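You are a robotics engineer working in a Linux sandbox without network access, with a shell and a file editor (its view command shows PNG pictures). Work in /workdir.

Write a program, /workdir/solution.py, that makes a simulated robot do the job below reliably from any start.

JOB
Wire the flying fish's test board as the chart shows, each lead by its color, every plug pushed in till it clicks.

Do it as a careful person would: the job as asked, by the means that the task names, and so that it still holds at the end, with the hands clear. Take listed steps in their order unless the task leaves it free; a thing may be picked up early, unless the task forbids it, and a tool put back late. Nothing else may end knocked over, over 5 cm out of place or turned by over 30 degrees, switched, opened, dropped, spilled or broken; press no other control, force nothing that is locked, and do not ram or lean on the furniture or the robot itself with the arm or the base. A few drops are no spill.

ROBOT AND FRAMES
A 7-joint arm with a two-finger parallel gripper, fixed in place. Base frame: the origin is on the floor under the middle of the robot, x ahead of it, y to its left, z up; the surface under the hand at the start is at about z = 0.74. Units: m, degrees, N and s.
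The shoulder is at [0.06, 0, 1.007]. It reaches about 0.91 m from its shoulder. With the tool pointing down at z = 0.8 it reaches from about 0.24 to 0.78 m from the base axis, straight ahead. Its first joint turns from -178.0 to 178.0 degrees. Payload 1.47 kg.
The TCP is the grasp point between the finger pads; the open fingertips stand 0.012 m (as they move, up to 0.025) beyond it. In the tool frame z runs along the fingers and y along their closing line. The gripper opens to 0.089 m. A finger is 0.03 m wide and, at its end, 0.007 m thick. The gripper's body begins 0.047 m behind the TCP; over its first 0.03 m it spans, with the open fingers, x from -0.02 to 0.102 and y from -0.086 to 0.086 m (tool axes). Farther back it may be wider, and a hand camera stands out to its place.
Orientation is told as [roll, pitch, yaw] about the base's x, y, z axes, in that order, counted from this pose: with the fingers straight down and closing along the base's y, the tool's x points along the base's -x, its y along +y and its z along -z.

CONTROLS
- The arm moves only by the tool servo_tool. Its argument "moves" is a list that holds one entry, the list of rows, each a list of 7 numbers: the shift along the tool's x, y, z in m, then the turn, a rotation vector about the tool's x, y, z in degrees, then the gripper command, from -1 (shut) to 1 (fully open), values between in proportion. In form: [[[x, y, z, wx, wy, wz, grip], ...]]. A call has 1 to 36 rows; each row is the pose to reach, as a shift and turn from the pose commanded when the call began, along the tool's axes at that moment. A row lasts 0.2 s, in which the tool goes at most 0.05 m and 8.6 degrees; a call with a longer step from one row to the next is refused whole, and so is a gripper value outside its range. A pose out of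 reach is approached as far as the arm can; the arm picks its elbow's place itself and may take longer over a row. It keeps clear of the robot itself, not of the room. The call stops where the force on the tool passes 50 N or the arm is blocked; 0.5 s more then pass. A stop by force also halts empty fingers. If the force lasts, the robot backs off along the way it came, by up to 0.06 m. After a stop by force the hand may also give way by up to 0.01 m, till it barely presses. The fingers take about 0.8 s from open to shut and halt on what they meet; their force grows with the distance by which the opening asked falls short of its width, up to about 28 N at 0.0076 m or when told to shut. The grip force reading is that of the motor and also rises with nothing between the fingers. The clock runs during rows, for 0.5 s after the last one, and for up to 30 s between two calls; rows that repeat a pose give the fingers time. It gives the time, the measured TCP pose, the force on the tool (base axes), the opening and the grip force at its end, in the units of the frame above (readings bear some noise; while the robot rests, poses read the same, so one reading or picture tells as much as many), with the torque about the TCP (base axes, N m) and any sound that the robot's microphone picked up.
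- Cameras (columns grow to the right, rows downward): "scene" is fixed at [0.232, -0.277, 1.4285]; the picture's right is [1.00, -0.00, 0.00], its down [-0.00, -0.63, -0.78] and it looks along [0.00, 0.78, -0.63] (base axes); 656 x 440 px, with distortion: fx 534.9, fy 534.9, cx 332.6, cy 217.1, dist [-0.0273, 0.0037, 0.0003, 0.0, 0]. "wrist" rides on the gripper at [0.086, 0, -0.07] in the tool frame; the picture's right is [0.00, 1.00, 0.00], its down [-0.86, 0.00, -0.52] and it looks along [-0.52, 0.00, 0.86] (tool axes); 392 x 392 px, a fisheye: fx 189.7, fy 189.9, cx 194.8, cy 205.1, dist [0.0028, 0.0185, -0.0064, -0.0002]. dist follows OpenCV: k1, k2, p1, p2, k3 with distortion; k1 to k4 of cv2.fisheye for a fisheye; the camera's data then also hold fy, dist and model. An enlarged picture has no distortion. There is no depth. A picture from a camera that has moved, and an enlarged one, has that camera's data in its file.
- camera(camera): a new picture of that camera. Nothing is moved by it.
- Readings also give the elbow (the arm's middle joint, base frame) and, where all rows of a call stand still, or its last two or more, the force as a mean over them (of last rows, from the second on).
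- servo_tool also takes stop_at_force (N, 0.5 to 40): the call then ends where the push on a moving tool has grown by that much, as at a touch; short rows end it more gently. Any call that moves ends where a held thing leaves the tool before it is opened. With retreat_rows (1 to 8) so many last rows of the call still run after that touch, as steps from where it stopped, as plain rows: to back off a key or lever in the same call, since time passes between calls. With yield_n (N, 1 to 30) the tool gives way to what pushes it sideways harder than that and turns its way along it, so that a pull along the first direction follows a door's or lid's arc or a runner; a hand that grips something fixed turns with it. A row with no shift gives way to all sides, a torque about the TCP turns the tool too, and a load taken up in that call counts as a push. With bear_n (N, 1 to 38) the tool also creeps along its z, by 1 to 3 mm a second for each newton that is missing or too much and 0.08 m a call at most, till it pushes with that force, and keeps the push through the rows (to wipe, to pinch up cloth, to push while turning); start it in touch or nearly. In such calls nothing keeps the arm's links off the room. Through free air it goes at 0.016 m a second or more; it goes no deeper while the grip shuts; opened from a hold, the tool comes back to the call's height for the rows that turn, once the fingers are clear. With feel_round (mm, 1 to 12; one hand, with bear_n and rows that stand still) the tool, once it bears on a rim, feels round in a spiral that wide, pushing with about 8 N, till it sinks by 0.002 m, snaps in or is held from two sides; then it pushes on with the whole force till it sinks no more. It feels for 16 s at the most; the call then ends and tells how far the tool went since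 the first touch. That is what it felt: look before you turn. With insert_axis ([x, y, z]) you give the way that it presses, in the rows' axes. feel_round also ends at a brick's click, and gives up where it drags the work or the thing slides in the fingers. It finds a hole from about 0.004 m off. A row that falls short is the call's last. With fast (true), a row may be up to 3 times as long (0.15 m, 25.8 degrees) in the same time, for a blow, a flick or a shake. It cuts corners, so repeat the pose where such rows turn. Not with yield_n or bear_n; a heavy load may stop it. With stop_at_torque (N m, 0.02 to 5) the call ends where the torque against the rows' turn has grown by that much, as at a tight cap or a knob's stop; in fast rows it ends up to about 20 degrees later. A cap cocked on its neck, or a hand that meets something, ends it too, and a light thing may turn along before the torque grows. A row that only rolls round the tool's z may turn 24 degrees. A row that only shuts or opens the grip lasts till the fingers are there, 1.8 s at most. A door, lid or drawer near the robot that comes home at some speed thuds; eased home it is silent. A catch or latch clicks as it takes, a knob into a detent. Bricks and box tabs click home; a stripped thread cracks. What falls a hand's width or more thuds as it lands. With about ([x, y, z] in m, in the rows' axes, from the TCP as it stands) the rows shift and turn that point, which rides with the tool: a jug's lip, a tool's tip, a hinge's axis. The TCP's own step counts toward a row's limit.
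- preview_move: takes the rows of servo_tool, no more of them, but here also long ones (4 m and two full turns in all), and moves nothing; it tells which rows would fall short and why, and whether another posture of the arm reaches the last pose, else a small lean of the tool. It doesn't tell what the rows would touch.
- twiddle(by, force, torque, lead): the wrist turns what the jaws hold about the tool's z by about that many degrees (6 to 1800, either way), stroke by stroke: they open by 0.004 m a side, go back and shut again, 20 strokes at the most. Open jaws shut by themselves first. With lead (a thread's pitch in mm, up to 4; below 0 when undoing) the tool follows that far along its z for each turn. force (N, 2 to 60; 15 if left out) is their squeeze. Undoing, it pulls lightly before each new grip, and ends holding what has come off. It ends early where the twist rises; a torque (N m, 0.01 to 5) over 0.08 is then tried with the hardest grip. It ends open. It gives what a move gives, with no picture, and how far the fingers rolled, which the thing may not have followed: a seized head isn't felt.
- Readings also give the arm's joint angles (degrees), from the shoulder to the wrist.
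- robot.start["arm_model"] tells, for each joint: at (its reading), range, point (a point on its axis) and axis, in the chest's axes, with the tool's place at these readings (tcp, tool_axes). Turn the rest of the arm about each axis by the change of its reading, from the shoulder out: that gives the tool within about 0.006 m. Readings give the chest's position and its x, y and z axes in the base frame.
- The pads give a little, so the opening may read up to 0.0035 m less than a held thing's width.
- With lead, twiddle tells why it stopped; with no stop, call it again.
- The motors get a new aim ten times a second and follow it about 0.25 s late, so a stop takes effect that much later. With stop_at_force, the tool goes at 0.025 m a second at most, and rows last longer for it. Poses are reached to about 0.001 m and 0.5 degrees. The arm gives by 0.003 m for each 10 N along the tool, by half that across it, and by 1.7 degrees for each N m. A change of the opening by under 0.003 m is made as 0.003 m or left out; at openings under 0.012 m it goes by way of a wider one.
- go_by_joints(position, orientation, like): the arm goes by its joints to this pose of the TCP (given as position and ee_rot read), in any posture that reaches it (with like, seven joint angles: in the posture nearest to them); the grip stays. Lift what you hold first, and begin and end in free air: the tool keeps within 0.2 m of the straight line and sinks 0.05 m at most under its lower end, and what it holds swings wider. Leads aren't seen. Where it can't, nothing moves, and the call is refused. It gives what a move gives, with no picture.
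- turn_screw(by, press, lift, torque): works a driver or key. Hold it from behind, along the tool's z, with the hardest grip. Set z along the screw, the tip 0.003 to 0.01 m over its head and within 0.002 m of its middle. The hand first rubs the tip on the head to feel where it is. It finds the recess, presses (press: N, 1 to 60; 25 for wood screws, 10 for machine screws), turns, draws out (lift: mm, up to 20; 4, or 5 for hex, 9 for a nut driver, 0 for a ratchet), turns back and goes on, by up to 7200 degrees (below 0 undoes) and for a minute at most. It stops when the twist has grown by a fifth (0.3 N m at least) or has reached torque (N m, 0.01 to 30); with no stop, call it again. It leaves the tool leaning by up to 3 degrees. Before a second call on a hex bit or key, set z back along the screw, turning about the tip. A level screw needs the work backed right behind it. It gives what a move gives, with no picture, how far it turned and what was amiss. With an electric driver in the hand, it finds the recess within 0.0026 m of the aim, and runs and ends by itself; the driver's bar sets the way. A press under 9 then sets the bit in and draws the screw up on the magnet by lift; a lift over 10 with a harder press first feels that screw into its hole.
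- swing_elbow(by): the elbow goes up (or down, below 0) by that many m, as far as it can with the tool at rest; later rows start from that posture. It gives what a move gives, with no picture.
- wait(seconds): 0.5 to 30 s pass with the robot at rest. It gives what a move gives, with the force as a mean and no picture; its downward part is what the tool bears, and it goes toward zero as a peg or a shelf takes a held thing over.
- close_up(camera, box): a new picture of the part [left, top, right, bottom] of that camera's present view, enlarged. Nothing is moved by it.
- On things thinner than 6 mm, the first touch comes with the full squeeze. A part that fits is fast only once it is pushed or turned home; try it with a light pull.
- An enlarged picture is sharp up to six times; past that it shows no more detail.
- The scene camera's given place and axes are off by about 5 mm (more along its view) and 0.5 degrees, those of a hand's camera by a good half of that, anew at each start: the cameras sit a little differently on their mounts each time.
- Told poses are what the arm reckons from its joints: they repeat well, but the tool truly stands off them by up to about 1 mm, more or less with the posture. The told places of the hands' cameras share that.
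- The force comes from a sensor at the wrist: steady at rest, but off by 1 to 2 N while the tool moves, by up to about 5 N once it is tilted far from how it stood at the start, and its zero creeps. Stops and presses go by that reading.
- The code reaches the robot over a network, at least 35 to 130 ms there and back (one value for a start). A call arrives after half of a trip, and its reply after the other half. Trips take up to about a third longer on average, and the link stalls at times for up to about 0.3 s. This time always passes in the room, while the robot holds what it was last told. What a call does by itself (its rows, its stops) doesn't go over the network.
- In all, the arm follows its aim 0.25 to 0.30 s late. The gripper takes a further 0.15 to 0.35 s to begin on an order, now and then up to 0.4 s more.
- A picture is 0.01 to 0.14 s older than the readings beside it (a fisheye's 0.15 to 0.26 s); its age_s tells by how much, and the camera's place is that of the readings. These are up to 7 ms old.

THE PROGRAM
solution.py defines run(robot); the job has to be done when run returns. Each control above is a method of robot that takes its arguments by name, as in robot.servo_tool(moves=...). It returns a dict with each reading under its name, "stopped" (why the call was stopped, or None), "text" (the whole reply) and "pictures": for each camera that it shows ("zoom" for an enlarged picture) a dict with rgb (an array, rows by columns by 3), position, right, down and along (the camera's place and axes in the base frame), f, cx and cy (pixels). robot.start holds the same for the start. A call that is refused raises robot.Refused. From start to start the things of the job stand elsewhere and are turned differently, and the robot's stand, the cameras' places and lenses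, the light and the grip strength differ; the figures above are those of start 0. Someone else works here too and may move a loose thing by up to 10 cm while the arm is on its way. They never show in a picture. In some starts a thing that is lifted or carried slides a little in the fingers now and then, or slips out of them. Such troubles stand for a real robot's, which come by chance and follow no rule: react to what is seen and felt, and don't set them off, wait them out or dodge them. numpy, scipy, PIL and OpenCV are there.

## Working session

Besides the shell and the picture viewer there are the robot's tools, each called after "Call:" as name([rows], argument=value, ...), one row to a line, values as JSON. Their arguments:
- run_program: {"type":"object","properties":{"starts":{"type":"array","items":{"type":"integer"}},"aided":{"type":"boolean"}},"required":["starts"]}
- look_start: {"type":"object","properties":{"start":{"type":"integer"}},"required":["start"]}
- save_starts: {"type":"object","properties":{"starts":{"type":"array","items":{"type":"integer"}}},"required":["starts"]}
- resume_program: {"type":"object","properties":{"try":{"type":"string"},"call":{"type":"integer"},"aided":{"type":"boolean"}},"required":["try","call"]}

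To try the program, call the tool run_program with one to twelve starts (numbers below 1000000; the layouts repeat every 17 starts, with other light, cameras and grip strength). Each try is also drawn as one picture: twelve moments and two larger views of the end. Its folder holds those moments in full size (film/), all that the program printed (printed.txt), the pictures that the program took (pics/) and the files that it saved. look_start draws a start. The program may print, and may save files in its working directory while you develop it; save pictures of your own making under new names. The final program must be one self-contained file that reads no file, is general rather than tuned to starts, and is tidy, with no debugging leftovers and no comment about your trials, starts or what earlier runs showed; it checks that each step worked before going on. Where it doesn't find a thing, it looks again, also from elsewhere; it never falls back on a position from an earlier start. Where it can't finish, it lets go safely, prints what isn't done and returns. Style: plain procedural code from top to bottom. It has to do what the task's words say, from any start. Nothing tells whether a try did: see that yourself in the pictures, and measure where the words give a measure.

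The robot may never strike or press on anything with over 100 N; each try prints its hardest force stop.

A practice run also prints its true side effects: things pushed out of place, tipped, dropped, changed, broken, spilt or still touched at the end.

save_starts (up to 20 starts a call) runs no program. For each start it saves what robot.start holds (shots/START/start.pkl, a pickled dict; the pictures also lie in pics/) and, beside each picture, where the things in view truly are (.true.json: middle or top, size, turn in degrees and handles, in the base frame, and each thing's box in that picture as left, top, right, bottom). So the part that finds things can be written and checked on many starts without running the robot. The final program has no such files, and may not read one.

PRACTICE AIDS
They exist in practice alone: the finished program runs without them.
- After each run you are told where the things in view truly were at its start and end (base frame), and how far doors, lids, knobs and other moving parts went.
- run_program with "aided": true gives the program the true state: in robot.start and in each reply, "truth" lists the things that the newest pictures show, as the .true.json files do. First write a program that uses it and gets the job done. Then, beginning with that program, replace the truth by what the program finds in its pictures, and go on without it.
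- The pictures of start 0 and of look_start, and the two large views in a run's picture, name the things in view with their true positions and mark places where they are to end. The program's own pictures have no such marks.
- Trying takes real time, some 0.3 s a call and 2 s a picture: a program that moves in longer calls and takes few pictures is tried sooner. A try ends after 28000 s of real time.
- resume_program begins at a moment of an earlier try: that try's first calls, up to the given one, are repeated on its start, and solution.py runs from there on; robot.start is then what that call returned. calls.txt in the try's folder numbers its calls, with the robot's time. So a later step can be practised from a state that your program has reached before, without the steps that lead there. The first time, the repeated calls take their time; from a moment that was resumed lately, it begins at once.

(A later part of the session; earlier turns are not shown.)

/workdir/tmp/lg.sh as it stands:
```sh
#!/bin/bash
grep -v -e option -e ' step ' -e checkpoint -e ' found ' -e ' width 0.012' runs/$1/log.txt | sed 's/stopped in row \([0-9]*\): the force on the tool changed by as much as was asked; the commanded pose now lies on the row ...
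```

Call:
run_program(starts=[31,48,38,55,53,56,40,43,45], aided=true)

```text
start 31: the program ran to its end; ended at 901 s after 528 calls; force stops 0; side effects: none; picture: runs/024_start31/film.png
truly, at the start (base frame, m): red lead middle [0.123, 0.611, 0.743]; red plug middle [0.144, 0.52, 0.746], turned -171.0 degrees; red plug middle [0.197, 0.528, 0.746], turned -171.0 degrees; black lead middle [0.236, 0.613, 0.743]; black plug middle [0.135, 0.644, 0.746], turned 58.0 degrees; black plug middle [0.163, 0.69, 0.746], turned 58.0 degrees; yellow lead middle [0.493, 0.26, 0.743]; yellow plug middle [0.391, 0.267, 0.746], turned 78.0 degrees; yellow plug middle [0.402, 0.319, 0.746], turned 78.0 degrees; blue lead middle [0.235, 0.522, 0.743]; blue plug middle [0.328, 0.471, 0.746], turned -104.0 degrees; blue plug middle [0.341, 0.524, 0.746], turned -104.0 degrees; green lead middle [0.397, 0.379, 0.743]; green plug middle [0.471, 0.302, 0.746], turned -122.0 degrees; green plug middle [0.499, 0.348, 0.746], turned -122.0 degrees; wiring chart middle [0.6, 0.639, 0.873], turned -37.0 degrees
truly, at the end (base frame, m): red lead middle [0.162, 0.649, 0.762]; red plug middle [0.244, 0.663, 0.774], turned -46.0 degrees; red plug middle [0.191, 0.714, 0.774], turned -46.0 degrees; black lead middle [0.245, 0.528, 0.756]; black plug middle [0.274, 0.633, 0.774], turned -45.0 degrees; black plug middle [0.33, 0.578, 0.774], turned -45.0 degrees; yellow lead middle [0.386, 0.417, 0.76]; yellow plug middle [0.358, 0.549, 0.774], turned -44.0 degrees; yellow plug middle [0.524, 0.383, 0.774], turned -45.0 degrees; blue lead middle [0.35, 0.423, 0.755]; blue plug middle [0.471, 0.436, 0.774], turned -46.0 degrees; blue plug middle [0.386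, 0.521, 0.774], turned -45.0 degrees; green lead middle [0.437, 0.353, 0.758]; green plug middle [0.577, 0.33, 0.774], turned -46.0 degrees; green plug middle [0.415, 0.492, 0.774], turned -44.0 degrees
All ten plugs are in.
failed attempts 0 drags 4

start 48: the program ran to its end; ended at 827 s after 495 calls; force stops 0; side effects: none; picture: runs/024_start48/film.png
truly, at the start (base frame, m): red lead middle [0.123, 0.611, 0.743]; red plug middle [0.144, 0.52, 0.746], turned -171.0 degrees; red plug middle [0.197, 0.528, 0.746], turned -171.0 degrees; black lead middle [0.236, 0.613, 0.743]; black plug middle [0.135, 0.644, 0.746], turned 58.0 degrees; black plug middle [0.163, 0.69, 0.746], turned 58.0 degrees; yellow lead middle [0.493, 0.26, 0.743]; yellow plug middle [0.391, 0.267, 0.746], turned 78.0 degrees; yellow plug middle [0.402, 0.319, 0.746], turned 78.0 degrees; blue lead middle [0.235, 0.522, 0.743]; blue plug middle [0.328, 0.471, 0.746], turned -104.0 degrees; blue plug middle [0.341, 0.524, 0.746], turned -104.0 degrees; green lead middle [0.397, 0.379, 0.743]; green plug middle [0.471, 0.302, 0.746], turned -122.0 degrees; green plug middle [0.499, 0.348, 0.746], turned -122.0 degrees
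truly, at the end (base frame, m): red lead middle [0.184, 0.611, 0.758]; red plug middle [0.244, 0.663, 0.774], turned -45.0 degrees; red plug middle [0.191, 0.714, 0.774], turned -45.0 degrees; black lead middle [0.303, 0.558, 0.756]; black plug middle [0.273, 0.633, 0.774], turned -45.0 degrees; black plug middle [0.329, 0.577, 0.774], turned -45.0 degrees; yellow lead middle [0.384, 0.415, 0.76]; yellow plug middle [0.358, 0.549, 0.774], turned -45.0 degrees; yellow plug middle [0.524, 0.383, 0.774], turned -45.0 degrees; blue lead middle [0.354, 0.415, 0.754]; blue plug middle [0.471, 0.436, 0.774], turned -45.0 degrees; blue plug middle [0.386, 0.52, 0.774], turned -45.0 degrees; green lead middle [0.44, 0.351, 0.757]; green plug middle [0.576, 0.329, 0.774], turned -45.0 degrees; green plug middle [0.415, 0.493, 0.774], turned -45.0 degrees
All ten plugs are in.
failed attempts 0 drags 3

start 38: the program ran to its end; ended at 2027 s after 1104 calls; force stops 0; side effects: none; picture: runs/024_start38/film.png
truly, at the start (base frame, m): red lead middle [0.221, 0.491, 0.743]; red plug middle [0.306, 0.422, 0.746], turned -103.0 degrees; red plug middle [0.318, 0.474, 0.746], turned -103.0 degrees; black lead middle [0.341, 0.445, 0.743]; black plug middle [0.25, 0.503, 0.746], turned 39.0 degrees; black plug middle [0.292, 0.537, 0.746], turned 39.0 degrees; yellow lead middle [0.643, 0.238, 0.743]; yellow plug middle [0.543, 0.274, 0.746], turned 55.0 degrees; yellow plug middle [0.574, 0.319, 0.746], turned 55.0 degrees; blue lead middle [0.366, 0.38, 0.753]; blue plug middle [0.348, 0.351, 0.746], turned -167.0 degrees; blue plug middle [0.4, 0.364, 0.746], turned -167.0 degrees; green lead middle [0.612, 0.312, 0.743]; green plug middle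 [0.657, 0.222, 0.746], turned -147.0 degrees; green plug middle [0.703, 0.251, 0.746], turned -147.0 degrees
truly, at the end (base frame, m): red lead middle [0.277, 0.564, 0.757]; red plug middle [0.386, 0.592, 0.774], turned -45.0 degrees; red plug middle [0.333, 0.644, 0.774], turned -45.0 degrees; black lead middle [0.378, 0.461, 0.753]; black plug middle [0.415, 0.562, 0.774], turned -45.0 degrees; black plug middle [0.471, 0.507, 0.773], turned -46.0 degrees; yellow lead middle [0.53, 0.358, 0.8]; yellow plug middle [0.499, 0.478, 0.774], turned -44.0 degrees; yellow plug middle [0.664, 0.312, 0.774], turned -47.0 degrees; blue lead middle [0.545, 0.382, 0.805]; blue plug middle [0.528, 0.45, 0.774], turned -45.0 degrees; blue plug middle [0.613, 0.365, 0.775], turned 133.0 degrees; green lead middle [0.581, 0.282, 0.753]; green plug middle [0.718, 0.259, 0.774], turned -46.0 degrees; green plug middle [0.556, 0.422, 0.774], turned -44.0 degrees
All ten plugs are in.
failed attempts 11 drags 15

start 55: the program ran to its end; ended at 1097 s after 629 calls; force stops 0; side effects: none; picture: runs/024_start55/film.png
truly, at the start (base frame, m): red lead middle [0.221, 0.491, 0.743]; red plug middle [0.306, 0.422, 0.746], turned -103.0 degrees; red plug middle [0.318, 0.474, 0.746], turned -103.0 degrees; black lead middle [0.341, 0.445, 0.743]; black plug middle [0.25, 0.503, 0.746], turned 39.0 degrees; black plug middle [0.292, 0.537, 0.746], turned 39.0 degrees; yellow lead middle [0.643, 0.238, 0.743]; yellow plug middle [0.543, 0.274, 0.746], turned 55.0 degrees; yellow plug middle [0.574, 0.319, 0.746], turned 55.0 degrees; blue lead middle [0.366, 0.38, 0.753]; blue plug middle [0.348, 0.351, 0.746], turned -167.0 degrees; blue plug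 middle [0.4, 0.364, 0.746], turned -167.0 degrees; green lead middle [0.612, 0.312, 0.743]; green plug middle [0.657, 0.222, 0.746], turned -147.0 degrees; green plug middle [0.703, 0.251, 0.746], turned -147.0 degrees
truly, at the end (base frame, m): red lead middle [0.277, 0.564, 0.757]; red plug middle [0.385, 0.592, 0.774], turned -45.0 degrees; red plug middle [0.333, 0.644, 0.774], turned -45.0 degrees; black lead middle [0.381, 0.458, 0.754]; black plug middle [0.415, 0.562, 0.773], turned -45.0 degrees; black plug middle [0.471, 0.507, 0.774], turned -45.0 degrees; yellow lead middle [0.523, 0.339, 0.755]; yellow plug middle [0.499, 0.478, 0.774], turned -44.0 degrees; yellow plug middle [0.665, 0.312, 0.774], turned -47.0 degrees; blue lead middle [0.527, 0.425, 0.777]; blue plug middle [0.612, 0.365, 0.774], turned -48.0 degrees; blue plug middle [0.528, 0.45, 0.774], turned -45.0 degrees; green lead middle [0.584, 0.283, 0.757]; green plug middle [0.719, 0.259, 0.774], turned -45.0 degrees; green plug middle [0.555, 0.421, 0.774], turned -44.0 degrees
All ten plugs are in.
failed attempts 2 drags 6

start 53: the program ran to its end; ended at 979 s after 562 calls; force stops 0; side effects: none; picture: runs/024_start53/film.png
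truly, at the start (base frame, m): red lead middle [0.023, 0.574, 0.743]; red plug middle [0.102, 0.504, 0.746], turned -117.0 degrees; red plug middle [0.127, 0.552, 0.746], turned -117.0 degrees; black lead middle [0.262, 0.512, 0.744]; black plug middle [0.222, 0.558, 0.746], turned 20.0 degrees; black plug middle [0.273, 0.577, 0.746], turned 20.0 degrees; yellow lead middle [0.458, 0.237, 0.743]; yellow plug middle [0.378, 0.3, 0.746], turned 45.0 degrees; yellow plug middle [0.416, 0.339, 0.746], turned 45.0 degrees; blue lead middle [0.278, 0.476, 0.748]; blue plug middle [0.314, 0.489, 0.746], turned -130.0 degrees; blue plug middle [0.348, 0.53, 0.746], turned -129.0 degrees; green lead middle [0.397, 0.344, 0.743]; green plug middle [0.433, 0.241, 0.746], turned -141.0 degrees; green plug middle [0.474, 0.275, 0.746], turned -141.0 degrees
truly, at the end (base frame, m): red lead middle [0.145, 0.619, 0.757]; red plug middle [0.244, 0.663, 0.773], turned -45.0 degrees; red plug middle [0.192, 0.715, 0.774], turned -45.0 degrees; black lead middle [0.259, 0.566, 0.768]; black plug middle [0.274, 0.633, 0.774], turned -45.0 degrees; black plug middle [0.33, 0.578, 0.774], turned -45.0 degrees; yellow lead middle [0.393, 0.407, 0.753]; yellow plug middle [0.357, 0.548, 0.774], turned -44.0 degrees; yellow plug middle [0.524, 0.383, 0.774], turned -46.0 degrees; blue lead middle [0.426, 0.399, 0.768]; blue plug middle [0.471, 0.435, 0.774], turned -43.0 degrees; blue plug middle [0.386, 0.521, 0.774], turned -44.0 degrees; green lead middle [0.47, 0.374, 0.766]; green plug middle [0.577, 0.33, 0.775], turned 58.0 degrees; green plug middle [0.415, 0.492, 0.774], turned -43.0 degrees
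All ten plugs are in.
failed attempts 0 drags 6

start 56: the program ran to its end; ended at 769 s after 493 calls; force stops 0; side effects: none; picture: runs/024_start56/film.png
truly, at the start (base frame, m): red lead middle [0.08, 0.437, 0.743]; red plug middle [0.127, 0.335, 0.746], turned -147.0 degrees; red plug middle [0.156, 0.374, 0.746], turned -147.0 degrees; black lead middle [0.205, 0.462, 0.743]; black plug middle [0.107, 0.502, 0.746], turned 54.0 degrees; black plug middle [0.14, 0.545, 0.746], turned 53.0 degrees; yellow lead middle [0.389, 0.159, 0.743]; yellow plug middle [0.295, 0.207, 0.746], turned 48.0 degrees; yellow plug middle [0.331, 0.247, 0.746], turned 48.0 degrees; blue lead middle [0.179, 0.451, 0.743]; blue plug middle [0.267, 0.39, 0.746], turned -113.0 degrees; blue plug middle [0.285, 0.44, 0.746], turned -110.0 degrees; green lead middle [0.38, 0.319, 0.743]; green plug middle [0.404, 0.215, 0.746], turned -153.0 degrees; green plug middle [0.452, 0.24, 0.746], turned -153.0 degrees; wiring chart middle [0.419, 0.72, 0.873], turned -45.0 degrees
truly, at the end (base frame, m): red lead middle [0.089, 0.634, 0.755]; red plug middle [0.173, 0.592, 0.774], turned -46.0 degrees; red plug middle [0.121, 0.644, 0.774], turned -45.0 degrees; black lead middle [0.204, 0.45, 0.757]; black plug middle [0.203, 0.563, 0.774], turned -44.0 degrees; black plug middle [0.259, 0.507, 0.774], turned -45.0 degrees; yellow lead middle [0.312, 0.343, 0.76]; yellow plug middle [0.287, 0.479, 0.774], turned -45.0 degrees; yellow plug middle [0.453, 0.312, 0.774], turned -45.0 degrees; blue lead middle [0.278, 0.356, 0.753]; blue plug middle [0.4, 0.366, 0.774], turned -46.0 degrees; blue plug middle [0.315, 0.45, 0.774], turned -45.0 degrees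; green lead middle [0.367, 0.282, 0.757]; green plug middle [0.507, 0.259, 0.774], turned -45.0 degrees; green plug middle [0.344, 0.422, 0.774], turned -44.0 degrees
All ten plugs are in.
failed attempts 0 drags 2

start 40: the program ran to its end; ended at 784 s after 478 calls; force stops 0; side effects: none; picture: runs/024_start40/film.png
truly, at the start (base frame, m): red lead middle [-0.01, 0.6, 0.743]; red plug middle [0.061, 0.521, 0.746], turned -126.0 degrees; red plug middle [0.089, 0.564, 0.746], turned -124.0 degrees; black lead middle [0.229, 0.501, 0.743]; black plug middle [0.148, 0.57, 0.746], turned 35.0 degrees; black plug middle [0.193, 0.601, 0.746], turned 35.0 degrees; yellow lead middle [0.365, 0.226, 0.743]; yellow plug middle [0.269, 0.272, 0.746], turned 50.0 degrees; yellow plug middle [0.303, 0.313, 0.746], turned 50.0 degrees; blue lead middle [0.103, 0.492, 0.743]; blue plug middle [0.161, 0.403, 0.746], turned -132.0 degrees; blue plug middle [0.198, 0.443, 0.746], turned -132.0 degrees; green lead middle [0.353, 0.378, 0.743]; green plug middle [0.412, 0.29, 0.746], turned -132.0 degrees; green plug middle [0.448, 0.33, 0.746], turned -132.0 degrees
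truly, at the end (base frame, m): red lead middle [0.088, 0.61, 0.756]; red plug middle [0.173, 0.662, 0.774], turned -45.0 degrees; red plug middle [0.121, 0.715, 0.774], turned -45.0 degrees; black lead middle [0.167, 0.529, 0.756]; black plug middle [0.203, 0.633, 0.774], turned -45.0 degrees; black plug middle [0.259, 0.577, 0.774], turned -45.0 degrees; yellow lead middle [0.314, 0.408, 0.757]; yellow plug middle [0.287, 0.549, 0.773], turned -44.0 degrees; yellow plug middle [0.453, 0.383, 0.774], turned -46.0 degrees; blue lead middle [0.293, 0.405, 0.756]; blue plug middle [0.4, 0.436, 0.774], turned -45.0 degrees; blue plug middle [0.315, 0.52, 0.774], turned -45.0 degrees; green lead middle [0.366, 0.353, 0.757]; green plug middle [0.506, 0.33, 0.774], turned -46.0 degrees; green plug middle [0.344, 0.493, 0.774], turned -44.0 degrees
All ten plugs are in.
failed attempts 0 drags 2

start 43: the program ran to its end; ended at 1034 s after 589 calls; force stops 0; side effects: none; picture: runs/024_start43/film.png
truly, at the start (base frame, m): red lead middle [0.045, 0.584, 0.743]; red plug middle [0.08, 0.483, 0.746], turned -146.0 degrees; red plug middle [0.125, 0.513, 0.746], turned -146.0 degrees; black lead middle [0.344, 0.426, 0.743]; black plug middle [0.248, 0.472, 0.746], turned 51.0 degrees; black plug middle [0.283, 0.513, 0.746], turned 51.0 degrees; yellow lead middle [0.448, 0.242, 0.743]; yellow plug middle [0.37, 0.306, 0.746], turned 45.0 degrees; yellow plug middle [0.408, 0.345, 0.746], turned 45.0 degrees; blue lead middle [0.294, 0.486, 0.743]; blue plug middle [0.31, 0.381, 0.746], turned -157.0 degrees; blue plug middle [0.359, 0.402, 0.746], turned -157.0 degrees; green lead middle [0.415, 0.28, 0.747]; green plug middle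 [0.506, 0.225, 0.746], turned -105.0 degrees; green plug middle [0.519, 0.277, 0.746], turned -105.0 degrees; wiring chart middle [0.576, 0.671, 0.873], turned -48.0 degrees
truly, at the end (base frame, m): red lead middle [0.142, 0.553, 0.758]; red plug middle [0.244, 0.592, 0.774], turned -45.0 degrees; red plug middle [0.192, 0.645, 0.774], turned -45.0 degrees; black lead middle [0.223, 0.475, 0.759]; black plug middle [0.274, 0.562, 0.774], turned -45.0 degrees; black plug middle [0.329, 0.506, 0.775], turned -45.0 degrees; yellow lead middle [0.382, 0.342, 0.756]; yellow plug middle [0.358, 0.478, 0.774], turned -45.0 degrees; yellow plug middle [0.524, 0.312, 0.774], turned -45.0 degrees; blue lead middle [0.368, 0.347, 0.758]; blue plug middle [0.387, 0.45, 0.774], turned -45.0 degrees; blue plug middle [0.471, 0.365, 0.774], turned -45.0 degrees; green lead middle [0.437, 0.282, 0.756]; green plug middle [0.577, 0.259, 0.774], turned -46.0 degrees; green plug middle [0.415, 0.421, 0.774], turned -44.0 degrees
All ten plugs are in.
failed attempts 0 drags 7

start 45: the program ran to its end; ended at 875 s after 523 calls; force stops 0; side effects: none; picture: runs/024_start45/film.png
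truly, at the start (base frame, m): red lead middle [0.099, 0.571, 0.743]; red plug middle [0.155, 0.481, 0.746], turned -134.0 degrees; red plug middle [0.192, 0.52, 0.746], turned -134.0 degrees; black lead middle [0.274, 0.59, 0.743]; black plug middle [0.173, 0.598, 0.746], turned 78.0 degrees; black plug middle [0.184, 0.651, 0.746], turned 78.0 degrees; yellow lead middle [0.505, 0.291, 0.743]; yellow plug middle [0.404, 0.323, 0.746], turned 58.0 degrees; yellow plug middle [0.433, 0.369, 0.746], turned 58.0 degrees; blue lead middle [0.22, 0.456, 0.743]; blue plug middle [0.262, 0.363, 0.746], turned -118.0 degrees; blue plug middle [0.286, 0.41, 0.746], turned -118.0 degrees; green lead middle [0.486, 0.371, 0.743]; green plug middle [0.531, 0.274, 0.746], turned -141.0 degrees; green plug middle [0.573, 0.309, 0.746], turned -141.0 degrees
truly, at the end (base frame, m): red lead middle [0.154, 0.697, 0.755]; red plug middle [0.244, 0.663, 0.774], turned -46.0 degrees; red plug middle [0.191, 0.715, 0.774], turned -45.0 degrees; black lead middle [0.231, 0.535, 0.756]; black plug middle [0.274, 0.633, 0.774], turned -45.0 degrees; black plug middle [0.329, 0.577, 0.774], turned -45.0 degrees; yellow lead middle [0.388, 0.408, 0.757]; yellow plug middle [0.358, 0.549, 0.774], turned -44.0 degrees; yellow plug middle [0.524, 0.383, 0.774], turned -45.0 degrees; blue lead middle [0.352, 0.441, 0.758]; blue plug middle [0.471, 0.436, 0.774], turned -45.0 degrees; blue plug middle [0.385, 0.52, 0.774], turned -45.0 degrees; green lead middle [0.455, 0.388, 0.759]; green plug middle [0.576, 0.33, 0.774], turned -48.0 degrees; green plug middle [0.415, 0.492, 0.774], turned -42.0 degrees
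All ten plugs are in.
failed attempts 0 drags 4
```

```bash
cd /workdir && bash tmp/lg.sh 024_start38 135 | grep -v -e ' swung ' -e ' pinched ' | sed 's/ err \[.*//; s/lean:\[0 0 0\], //; s/flat:True, //' | head -230
```

```text
c3 board {origin:[0.4846 0.5185 0.740], angle:-45.4} 0.806
c6 table 0.740
c28 calibrated {origin:[0.4815 0.5170 0.740], angle:-45.0} [-0.0006 0.0018 0.0050 0 0.0018 -0.0030] 39 10
c34 TAKE red BATTERY 1.128
c38 fit red [-0.0745 -0.1378 0.0050] [0.975 -0.2234 -0.0150] [0.4502 0.2596]
c38 plan {risk:0.848, yaw:-192.9, opening:0.0220, off:[0 0 0]}
c46 in hand [22.1 1.104 19.6] tip 0.2017 edges 0.5529 gap 0.3785
c64 CLICK BATTERY [0.798 -0.2583 0.6348]
c74 TAKE black RECEIVER PWR 0
c78 fit black [-0.1606 -0.1167 0.0071] [-0.6322 0.775 0.0156] [0.5398 0.2935]
c78 plan {risk:0, yaw:-50.8, opening:0.0220, off:[0 0 0]}
c82 down [0.0007 -0.0003 0.0012] True [-0.2 0.2 0.3] 0.0001
c86 in hand [23.0 0.781 19.9] tip 0.4746 edges 0.5051 gap -0.0580
c102 CLICK RECEIVER PWR [0.4932 -0.5023 -0.2255]
c112 TAKE black SWITCH OUT 0
c116 fit black [-0.1486 -0.1668 0.0058] [-0.6514 0.758 -0.0274] [0.5542 0.3188]
c116 plan {risk:0, yaw:-49.3, opening:0.0220, off:[0 0 0]}
c120 down [0.0006 0.0007 0.0010] True [-0.2 0 0.5] 0.0004
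c124 in hand [22.0 0.827 20.0] tip 0.0415 edges 0.4808 gap 0.0150
c135 CLICK SWITCH OUT [0.4141 -1.098 0.1266]
c145 TAKE red SWITCH IN 0
c149 fit red [-0.0448 -0.1850 0.0064] [0.911 -0.4109 -0.0244] [0.4887 0.2796]
c149 plan {risk:0, yaw:-204.3, opening:0.0220, off:[0 0 0]}
c157 in hand [22.5 0.872 18.8] tip 1.170 edges 0.5333 gap 0.6973
c173 CLICK SWITCH IN [0.6700 0.5278 0.924]
c183 TAKE yellow RECEIVER 1 0
c187 fit yellow [0.2025 -0.1290 0.0061] [-0.825 0.5654 -0.0121] [0.4485 0.2609]
c187 plan {risk:0, yaw:-34.4, opening:0.0220, off:[0 0 0]}
c196 in hand [22.3 0.799 20.0] tip 0.4982 edges 0.4814 gap -0.2635
c212 CLICK RECEIVER 1 [0.3209 -1.734 -0.5244]
c222 TAKE yellow POD 0
c226 fit yellow [0.1912 -0.0422 0.0058] [0.857 0.5149 -0.0044] [0.5005 0.3032]
c226 plan {risk:0, yaw:-149.0, opening:0.0220, off:[0 0 0]}
c230 down [0.0003 0 0.0010] True [-0.1 0.1 0.4] 0.0001
c235 in hand [20.1 1.082 20.9] tip -0.949 edges 0.4466 gap -0.6254
c253 CLICK POD [0.6495 -0.3910 -0.890]
c263 TAKE green RECEIVER 3 35.0
c267 fit green [0.3573 -0.0335 0.0059] [0.5432 -0.839 -0.0185] [0.4225 0.2428]
c267 plan None
c267 drag green [0.1394 -0.0330] to [-0.0400 -0.1700] {opening:0.0180, length:0.2080, cost:2.0} 83
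c272 down [-0.0002 -0.0003 0.0010] True [0.1 0.2 0.3] -0.0001
c275 haul stopped TOUCH13 [2.7 1.700 -0.3] 0.0029 [0.0036 0.0014 0.0019]
c277 haul stopped TOUCH2 [4.1 3.1 -0.5] 0.0029 [0.1104 -0.0104 0.0177]
c278 haul stopped TOUCH2 [4.6 1.900 -0.5] 0.0029 [0.1094 -0.0103 0.0184]
c281 haul stopped TOUCH6 [4.8 1.700 -1.900] 0.0195 [0.0019 0.0001 -0.0097]
c282 haul stopped TOUCH2 [4.7 1.900 -2.5] 0.0195 [0.0033 -0 -0.0038]
c283 haul stopped TOUCH2 [5.0 2.3 -2.9] 0.0195 [0.0043 -0.0005 -0.0016]
c284 CLING [4.6 2.5 -5.3] [0.0501 -0.0951 0.0919]
c292 TAKE green RECEIVER 3 35.0
c296 fit green [0.2627 -0.0563 0.0059] [0.741 -0.6710 -0.0003] filled 0.794 [0.3781 0.2464]
c296 plan {risk:121.6, yaw:-222.1, opening:0.0220, off:[0 0 0]}
c296 drag green [0.1569 -0.0597] to [-0.1100 -0.1300] {opening:0.0180, length:0.0760, cost:0.2345} 83
c301 down [0.0004 0.0005 0.0010] True [-0.4 0.1 0.4] -0.0003
c304 haul stopped TOUCH15 [2.7 0.3 -0.3] 0.0023 [0.0104 -0.0029 0.0011]
c305 haul stopped TOUCH3 [2.9 0 -0.4] 0.0023 [0.0093 -0.0013 0.0017]
c308 haul stopped TOUCH6 [3.0 0.700 -1.800] 0.0195 [0.0018 -0.0001 -0.0082]
c309 haul stopped TOUCH2 [3.8 0.900 -3.4] 0.0200 [0.0027 -0.0017 -0.0047]
c311 haul stopped TOUCH2 [3.7 0.900 -3.1] 0.0296 [0.0042 -0.0025 -0.0031]
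c313 haul stopped TOUCH2 [4.0 0.900 -3.9] 0.0452 [0.0060 -0.0041 -0.0037]
c314 CLING [-1.500 -1. 2.0] [0.0397 -0.0866 0.0848]
c315 haul stopped TOUCH2 [4.4 0.900 -3.1] 0.0341 [0.0266 0.0166 -0.0019]
c316 haul stopped TOUCH2 [4.9 1.700 -3.6] 0.0335 [0.0262 0.0144 -0.0018]
c317 CLING [-4.2 -1.200 4.1] [0.0419 -0.0943 0.0870]
c325 TAKE green RECEIVER 3 1.353
c329 fit green [0.1388 -0.0865 0.0062] [0.5687 -0.822 -0.0171] [0.4499 0.2565]
c329 plan {risk:0, yaw:-235.3, opening:0.0220, off:[0 0 0]}
c334 down [-0 -0.0001 0.0012] True [-0.1 -0.6 1.] -0.0004
c339 in hand [21.8 0.977 20.7] tip -0.6585 edges 0.5028 gap -0.3710
c355 CLICK RECEIVER 3 [0.4033 -0.5895 -0.755]
c365 socket RECEIVER 1 True -0.0032 0.2666 1.
c365 TAKE green LAMP 6.0
c369 fit green [0.1074 -0.2321 0.0058] [-0.4039 -0.915 -0.0231] [0.4210 0.2281]
c369 plan {risk:2.1, yaw:-293.8, opening:0.0195, off:[-0 0.0013 -0]}
c378 in hand [24.0 1.262 18.7] tip 1.777 edges 0.5417 gap 0.6615
c395 CLICK LAMP [0.993 0.5088 0.6575]
c405 socket RECEIVER 1 True -0.0034 0.2610 1.
c405 TAKE blue TAIL 14.5
c409 fit blue [0.0309 -0.2224 0.0063] [-0.0470 -0.999 -0.0105] [0.4265 0.2406]
c409 plan {risk:15.5, yaw:-272.7, opening:0.0220, off:[0.0360 0 0.0004]}
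c409 drag blue [-0.0015 -0.1635] to [0.1200 -0.1600] {opening:0.0180, length:0.0440, cost:2.1} 67
c414 down [0 0.0005 0.0038] True [-0.6 -0.6 1.400] 0.0005
c428 socket RECEIVER 1 True -0.0036 0.2481 1.
c428 TAKE blue TAIL 14.6
c432 fit blue [0.0753 -0.1891 0.0065] [-0.975 0.2212 -0.0212] [0.4908 0.2859]
c432 plan {risk:14.1, yaw:-12.8, opening:0.0195, off:[0.0240 -0.0013 0.0005]}
c432 drag blue [0.1034 -0.1445] to [0.2 -0.1600] {opening:0.0180, length:0.0280, cost:1.376} 77
c437 down [0.0008 0.0004 0.0080] True [-0.5 -0.6 1.600] -0.0003
c446 socket RECEIVER 1 True -0.0032 0.2613 1.
c446 TAKE blue TAIL 35.0
c451 fit blue [0.0920 -0.1910 0.0070] [-0.738 -0.6745 -0.0115] [0.4333 0.2273]
c451 plan {risk:47.6, yaw:-310.0, opening:0.0275, off:[0 -0.0013 0]}
c451 drag blue [0.1252 -0.1530] to [0.2 -0.1600] {opening:0.0180, length:0.0320, cost:0.1893} 83
c456 down [0 0.0001 0.0010] True [-0.3 -0.6 0.900] -0.0003
c470 socket RECEIVER 1 True -0.0031 0.2570 1.
c470 TAKE blue TAIL 21.2
c474 fit blue [0.1486 -0.1579 0.0069] [-0.979 0.2045 -0.0143] [0.4285 0.2011]
c474 plan {risk:48.6, yaw:-11.8, opening:0.0250, off:[0.0060 0.0015 0.0001]}
c474 drag blue [0.1925 -0.1588] to [0.3400 -0.1800] {opening:0.0180, length:0.0360, cost:0.5499} 78
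c479 down [-0.0001 -0.0006 0.0039] True [-0.1 -0.2 1.200] -0.0001
c493 socket RECEIVER 1 True -0.0032 0.2638 1.
c493 TAKE blue TAIL 35.0
c497 fit blue [0.2809 -0.1609 0.0067] [-0.864 0.5031 -0.0292] [0.4392 0.2646]
c497 plan {risk:56.0, yaw:-30.2, opening:0.0250, off:[0 0.0015 0]}
c501 down [0.0006 -0.0004 0.0042] True [-0.3 -0.5 1.500] -0.0003
c504 FAILED
c510 socket RECEIVER 1 True -0.0037 0.2559 1.
c510 TAKE blue TAIL 35.0
c514 not seen
c520 socket RECEIVER 1 True -0.0036 0.2539 1.
c520 TAKE blue TAIL 35.0
c524 not seen
c530 socket RECEIVER 1 True -0.0037 0.2550 1.
c530 TAKE blue TAIL 35.0
c534 fit blue [0.2846 -0.1600 0.0070] [-0.870 0.4919 -0.0235] [0.4154 0.2618]
c534 plan {risk:60.2, yaw:-29.5, opening:0.0225, off:[-0.0320 -0.0027 -0.0008]}
c538 down [0.0003 0.0005 0.0042] True [-0.3 -0.700 1.300] 0.0004
c542 FAILED
c548 socket RECEIVER 1 True -0.0034 0.2574 1.
c548 TAKE blue TAIL 35.0
c552 fit blue [0.2845 -0.1581 0.0057] [-0.837 0.5438 -0.0624] [0.3986 0.2613]
c552 plan {risk:68.7, yaw:-33.0, opening:0.0225, off:[-0.0319 -0.0028 -0.0020]}
c552 drag blue [0.3475 -0.1545] to [0.4200 -0.1800] {opening:0.0180, length:0.0360, cost:0.0646} 73
c557 down [0.0002 -0.0001 0.0010] True [-0.1 -0.900 0.5] -0.0001
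c572 socket RECEIVER 1 True -0.0033 0.2641 1.
c572 TAKE blue TAIL 35.0
c576 fit blue [0.3624 -0.1677 0.0061] [-0.6327 0.774 -0.0286] [0.3497 0.2247]
c576 plan {risk:62.8, yaw:-50.7, opening:0.0250, off:[-0.0320 -0.0015 -0.0009]}
c576 drag blue [0.4041 -0.2100] to [0.2400 -0.1800] {opening:0.0180, length:0.0440, cost:0.1631} 79
c582 down [0.0002 0.0004 0.0011] True [0.2 -0.900 0.800] -0.0001
c597 socket RECEIVER 1 True -0.0039 0.2592 1.
c597 TAKE blue TAIL 35.0
c601 fit blue [0.2843 -0.1307 0.0081] [0.6880 0.6930 -0.2156] filled 0.981 [0.2456 0.1958]
c601 plan {risk:61.8, yaw:-134.8, lean:[0 -12.4 0], opening:0.0195, flat:False, off:[-0 -0.0012 -0]}
c609 in hand [17.4 1.328 21.4] tip 10.3 edges 0.3627 gap -5.1
c609 put down at [0.1670 -0.1630 0.0060]
c615 FAILED
c621 socket RECEIVER 1 True -0.0033 0.2606 1.
c621 TAKE blue RECEIVER 2 11.6
c625 fit blue [0.1708 -0.1443 0.0064] [0.6964 0.718 -0.0091] [0.4090 0.2108]
c625 plan {risk:13.2, yaw:-134.1, opening:0.0195, off:[0.0240 -0.0013 0.0002]}
c629 down [0.0007 0 0.0010] True [0.2 -1.200 0.5] 0.0005
c631 slid [0.0009 0.0004 -0.0002] False [0.2 -0.800 0.3]
c635 in hand [11.9 1.134 21.5] tip -1.039 edges 0.3199 gap -0.756
c635 put down at [0.0760 -0.1630 0.0060]
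c641 FAILED
c647 socket RECEIVER 1 True -0.0036 0.2535 1.
c647 TAKE blue RECEIVER 2 0
c651 fit blue [0.0743 -0.1495 0.0082] [-0.3242 0.946 0.0015] [0.4441 0.2546]
c651 plan {risk:0, yaw:-71.1, opening:0.0220, flat:False, off:[0 0 0]}
c651 drag blue [0.1510 -0.1641] to [0.2300 -0.1800] {opening:0.0180, length:0.0560, cost:0.3288} 46
c656 down [0.0003 0.0001 0.0010] True [0 -0.800 0.6] -0.0003
c670 socket RECEIVER 1 True -0.0031 0.2621 1.
c670 TAKE blue RECEIVER 2 11.4
c674 fit blue [0.1936 -0.1683 0.0070] [-0.3558 0.935 -0.0084] [0.4934 0.2863]
c674 plan {risk:7.5, yaw:-69.2, opening:0.0220, off:[0.0060 -0 0.0001]}
c678 down [0.0007 0.0006 0.0010] True [0 -0.800 0.6] 0.0001
c680 slid [-0.0004 -0.0004 -0] False [0.2 -0.700 -0.1]
c681 width 0.0133 [0.1 -0.700 -0.3]
c684 in hand [21.4 0.6411 20.6] tip -0.2228 edges 0.4943 gap 0.1478
c701 CLICK RECEIVER 2 [0.1873 -0.2530 -0.4144]
c711 socket RECEIVER 1 True -0.0033 0.2621 1.
c711 TAKE blue TAIL 35.0
c715 fit blue [0.2739 -0.1381 0.0057] [0.929 -0.3683 -0.0284] [0.3490 0.2256]
c715 plan {risk:96.6, yaw:-201.6, opening:0.0220, off:[0.0120 0 0.0003]}
c715 drag blue [0.2257 -0.1299] to [0.1200 -0.1600] {opening:0.0180, length:0.0320, cost:1.371} 72
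c720 down [0.0003 0.0003 0.0060] True [-0.1 -0.4 0.3] -0.0003
c729 socket RECEIVER 1 True -0.0033 0.2565 1.
c729 TAKE blue TAIL 10.0
c733 fit blue [0.1908 -0.1612 0.0067] [0.0314 -0.999 0.0158] [0.4135 0.2380]
c733 plan {risk:11.0, yaw:-268.2, opening:0.0220, off:[0.0180 -0 -0.0003]}
c739 slid [-0.0001 0.0005 0.0006] False [0.2 -0.6 -0.1]
c740 width 0.0133 [0.2 -0.5 0.2]
c744 in hand [6.7 0.855 23.1] tip -1.586 edges 0.3586 gap -1.564
c744 put down at [0.2470 -0.0960 0.0060]
c751 FAILED
c757 socket RECEIVER 1 True -0.0037 0.2604 1.
c757 TAKE blue TAIL 35.0
c761 fit blue [0.2232 -0.0801 0.0065] [0.990 0.1394 -0.0015] [0.3289 0.1840]
c761 plan {risk:124.8, yaw:-172.0, opening:0.0195, off:[0.0120 -0.0012 0]}
c761 drag blue [0.1571 -0.1062] to [0.0300 -0.1900] {opening:0.0180, length:0.1240, cost:2.4} 81
c766 down [0.0012 0.0006 0.0046] True [0.700 -0.3 1.800] -0.0003
c769 haul stopped TOUCH3 [3.5 -1.100 0.6] 0.0031 [0.0671 -0.0154 -0.0145]
c770 haul stopped TOUCH3 [5.0 -1.200 0.4] 0.0031 [0.0650 -0.0173 -0.0093]
c771 haul stopped TOUCH2 [5.7 -1.100 0.3] 0.0031 [0.0638 -0.0188 -0.0042]
c772 haul stopped TOUCH2 [5.7 -1.300 0.1] 0.0031 [0.0632 -0.0202 0.0003]
c773 haul stopped TOUCH2 [5.8 -1.100 -0.2] 0.0031 [0.0624 -0.0215 0.0029]
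c783 socket RECEIVER 1 True -0.0038 0.2590 1.
c783 TAKE blue TAIL 35.0
c787 fit blue [0.2145 -0.0749 0.0074] [0.911 0.4124 -0.0178] filled 0.938 [0.3260 0.2270]
c787 plan {risk:120.0, yaw:-155.6, opening:0.0170, off:[0.0360 -0 0.0006]}
c787 no pinch 8
c793 socket RECEIVER 1 True -0.0032 0.2830 1.
c793 TAKE blue TAIL 35.0
c797 fit blue [0.2146 -0.0750 0.0073] [0.910 0.4145 -0.0265] filled 0.936 [0.3362 0.2348]
c797 plan {risk:120.3, yaw:-155.5, opening:0.0170, off:[0.0360 0 0.0010]}
c797 drag blue [0.1329 -0.0922] to [-0.0400 -0.0800] {opening:0.0120, length:0.1560, cost:1.989} 81
c802 down [0.0001 0.0005 0.0046] True [0.3 -0.3 2.0] 0.0005
c806 haul stopped TOUCH5 [4.2 -0.800 0.3] 0 [0.0456 -0.0446 0.0114]
c807 HEARD pop
c807 haul stopped TOUCH3 [2.5 -1.600 0.6] 0 [0.0397 -0.0351 0.0092]
c808 haul stopped TOUCH3 [4.3 -3.4 0.6] 0 [0.0360 -0.0311 0.0078]
c809 haul stopped TOUCH3 [4.4 -3.4 0.5] 0 [0.0356 -0.0294 0.0071]
c819 socket RECEIVER 1 True -0.0006 0.1826 0
c819 TAKE yellow RECEIVER 1 0
c823 fit yellow [0.0279 -0.0510 0.0053] [0.733 0.6798 -0.0082] [0.5116 0.2906]
c823 plan {risk:0, yaw:-137.2, opening:0.0220, off:[0 0 0]}
c827 down [-0.0002 0.0002 0.0012] True [0.800 -0.2 0.900] 0.0001
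c831 in hand [21.2 1.095 20.3] tip -0.3240 edges 0.4594 gap -0.0601
c847 CLICK RECEIVER 1 [1.044 0.0818 -0.4506]
c857 TAKE blue TAIL 19.2
c861 fit blue [0.2076 -0.0354 0.0069] [0.5943 0.804 -0.0021] [0.3774 0.2556]
c861 plan {risk:17.5, yaw:-126.5, opening:0.0220, off:[0.0180 -0 0]}
c865 down [-0.0007 -0.0001 0.0011] True [0.5 -0.700 0.5] 0.0001
c867 slid [0.0003 0.0003 -0.0002] False [0.5 -0.4 0.3]
c872 in hand [5.8 0.755 18.1] tip 10.0 edges 0.2318 gap -0.5282
c872 put down at [0.2450 -0.0960 0.0060]
c878 CLING [1.300 3.2 -2.2] [0.2411 -0.0974 0.0838]
c881 FAILED
c887 TAKE blue TAIL 35.0
c891 fit blue [0.2413 -0.1 0.0051] [0.996 -0.0486 -0.0795] filled 0.753 [0.2743 0.2231]
c891 plan {risk:40.0, yaw:-182.8, opening:0.0195, off:[0.0179 0.0012 0.0014]}
c895 down [0.0007 0.0008 0.0045] True [1.400 0.3 2.6] -0.0003
c899 FAILED
c905 TAKE blue TAIL 35.0
c909 fit blue [0.2342 -0.0997 0.0074] [0.997 -0.0746 -0.0025] filled 0.987 [0.3176 0.2129]
c909 plan {risk:25.8, yaw:-184.3, opening:0.0195, off:[0.0240 0.0012 0.0001]}
c909 drag blue [0.1193 -0.0741] to [-0.0400 -0.1400] {opening:0.0120, length:0.1280, cost:0.885} 69
c914 down [0.0002 0.0003 0.0032] True [-0.2 -0.3 1.500] 0
c918 haul stopped TOUCH3 [7.6 2.1 -0.3] 0.0021 [0.0804 -0.0280 0.0165]
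c919 haul stopped TOUCH3 [6.6 1.200 -0.2] 0.0023 [0.0805 -0.0253 0.0177]
```

```bash
cd /workdir && bash tmp/lg.sh 024_start38 135 | grep -v -e ' swung ' -e ' pinched ' | sed 's/ err \[.*//; s/lean:\[0 0 0\], //; s/flat:True, //' | tail -n +231; cat tmp/sv.py; cat tmp/dl.py; python3 tmp/dl.py 024_start38 | tail -45 | tr '\n' ';' | cut -c1-2500
```

```text
c923 CLING [-2.4 -0.700 -0.5] [0.0351 -0.1095 0.1388]
c931 TAKE blue TAIL 12.7
c935 fit blue [0.1718 -0.0745 0.0076] [0.941 0.3374 0.0058] [0.3564 0.2309]
c935 plan {risk:14.3, yaw:-160.3, opening:0.0170, off:[0.0180 0 -0.0001]}
c939 down [0 0.0006 0.0010] True [-0.1 -0.4 1.300] 0.0002
c941 slid [-0.0005 0.0008 -0.0003] False [0.4 0.1 0.6]
c945 in hand [8.8 0.6193 22.5] tip -4.0 edges 0.3046 gap -0.908
c945 put down at [0.1690 -0.1650 0.0060]
c947 haul stopped TOUCH8 [7.1 2.7 -2.4] 0.0125 [0.0351 0.0149 0.0022]
c948 haul stopped TOUCH3 [9.5 4.8 -3.6] 0.0125 [0.0335 0.0142 0.0037]
c952 CLING [5.2 5.2 -4.1] [0.1798 -0.1290 0.0798]
c953 SHORT [-0.0023 -0.0032 -0.0006] -0.4 [17.3 32.6 19.3 99.4 -13.4 50.6 -2.1]
c955 FAILED
c961 TAKE blue TAIL 35.0
c965 fit blue [0.1687 -0.1164 0.0072] [0.841 0.5404 -0.0240] [0.3377 0.2501]
c965 plan {risk:14.7, yaw:-147.3, opening:0.0195, off:[0.0120 0.0013 0.0003]}
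c969 down [-0.0004 0.0001 0.0010] True [-0.1 -0.3 1.200] 0
c971 slid [0.0042 0.0028 0.0025] True [2.6 1.300 0.700]
c975 in hand [7.6 0.889 25.4] tip -1.535 edges 0.3065 gap -2.5
c975 put down at [0.0930 -0.1650 0.0060]
c981 FAILED
c987 TAKE blue TAIL 35.0
c991 fit blue [0.0890 -0.1578 0.0081] [0.4611 0.885 0.0642] [0.4343 0.2445]
c991 plan {risk:75.0, yaw:-117.5, opening:0.0250, off:[-0.0319 0.0015 0.0021]}
c991 drag blue [0.0915 -0.2038] to [-0.0100 -0.1800] {opening:0.0180, length:0.0320, cost:1.302} 81
c995 down [0.0005 -0.0006 0.0091] True [0 -0.1 0.5] -0.0003
c1004TAKE blue TAIL 35.0
c1008 fit blue [0.0909 -0.1579 0.0080] [0.4241 0.902 0.0780] [0.4338 0.2409]
c1008 plan {risk:73.4, yaw:-115.2, opening:0.0195, off:[0.0120 -0.0012 -0.0009]}
c1012 down [-0.0002 -0 0.0040] True [-0.1 -0.4 1.700] 0
c1015 FAILED
c1021TAKE blue TAIL 35.0
c1025 fit blue [0.0911 -0.1577 0.0077] [0.4061 0.910 0.0804] [0.4255 0.2342]
c1025 plan {risk:71.3, yaw:-114.0, opening:0.0195, off:[0.0120 -0.0012 -0.0010]}
c1029 down [-0.0001 0.0003 0.0041] True [-0.3 -0.6 1.500] 0
c1032 FAILED
c1038TAKE blue TAIL 35.0
c1042 fit blue [0.0908 -0.1578 0.0093] [0.3990 0.913 0.0860] [0.4495 0.2476]
c1042 plan {risk:67.8, yaw:-113.6, opening:0.0195, off:[0.0120 -0.0012 -0.0010]}
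c1042 drag blue [0.0945 -0.1409] to [-0.0400 -0.0800] {opening:0.0180, length:0.1040, cost:1.309} 80
c1061TAKE blue TAIL 35.0
c1065 fit blue [-0.0293 -0.0976 0.0065] [0.924 -0.3744 -0.0819] [0.4406 0.2604]
c1065 plan {risk:0, yaw:-202.1, lean:[0 -4.7 0], opening:0.0220, off:[0 0 0]}
c1070 width 0.0133 [-0.1 -0.1 0.900]
c1074 in hand [19.7 0.880 20.1] tip -1.793 edges 0.4130 gap 1.373
c1093 CLICK TAIL [0.4937 -0.854 -0.4276]
# sv.py run dNNN ... : survey mosaics
exec(open('tmp/load.py').read())
run=sys.argv[1]; ims=[]
for n in sys.argv[2:]:
    fn=glob.glob('runs/%s/d%03d_*.pkl'%(run,int(n)))[0]; d=pickle.load(open(fn,'rb')); st=d['state']
    if 'survey' in fn:
        pics=[paint(p,st,0.3) for p in d['pics']]; v=table_view(st['board'],pics)
        im=bright(v['rgb'])[::-1,150:1000].copy()
    else:
        im=np.hstack([cv2.resize(bright(p['rgb']),(int(308*p['rgb'].shape[1]/p['rgb'].shape[0]),308)) for p in d['pics']])
        im=np.pad(im,((0,0),(0,max(0,850-im.shape[1])),(0,0)))[:,:850].copy()
    cv2.putText(im,'%s t=%.0f'%(fn.split('/')[-1][:-4],d['time']),(4,300),0,0.5,(255,0,255),1); ims.append(im[:308])
if len(ims)%2 and len(ims)>1: ims.append(ims[0]*0)
out=np.vstack([np.hstack(ims[i:i+2]) for i in range(0,len(ims),2)])
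cv2.imwrite('tmp/o.png',out[...,::-1])
import pickle,sys,glob
print(' '.join('%s@%.0f'%(f.split('/')[-1][1:6],pickle.load(open(f,'rb'))['time']) for f in sorted(glob.glob('runs/%s/d*.pkl'%sys.argv[1])) if len(sys.argv)<3 or sys.argv[2] in f))
001_s@51 002_i@60 003_h@77 004_s@113 005_i@123 006_h@141 007_s@176 008_i@185 009_h@202 010_s@233 011_i@242 012_h@259 013_s@293 014_i@302 015_h@323 016_s@360 017_i@367 018_h@384 019_s@421 020_i@429 021_s@478 022_i@486 023_s@541 024_i@549 025_h@567 026_s@605 027_i@614 028_h@639 029_s@676 030_i@684 031_s@725 032_i@734 033_s@762 034_i@772 035_s@813 036_i@821 037_s@867 038_i@875 039_s@902 040_i@910 041_s@917 042_i@925 043_s@932 044_i@940 045_s@968 046_i@976 047_s@1016 048_i@1024 049_s@1073 050_i@1081 051_h@1101 052_s@1128 053_i@1135 054_h@1156 055_s@1184 056_i@1190 057_s@1228 058_i@1236 059_h@1257 060_s@1293 061_i@1300 062_s@1330 063_i@1338 064_h@1360 065_s@1387 066_i@1394 067_s@1434 068_i@1442 069_s@1450 070_i@1457 071_s@1502 072_i@1509 073_h@1522 074_s@1557 075_i@1564 076_h@1581 077_s@1612 078_i@1619 079_s@1646 080_i@1653 081_s@1697 082_i@1703 083_h@1720 084_s@1755 085_i@1762 086_h@1780 087_s@1809 088_i@1816 089_s@1842 090_i@1849 091_s@1874 092_i@1881 093_s@1907 094_i@1913 095_s@1954 096_i@1961 097_h@1984 098_s@2022;
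```

```bash
cd /workdir && python3 tmp/sv.py 024_start38 29 37 50 51 53 54 63 64 82 83 85 86
```

```text
(no output)
```

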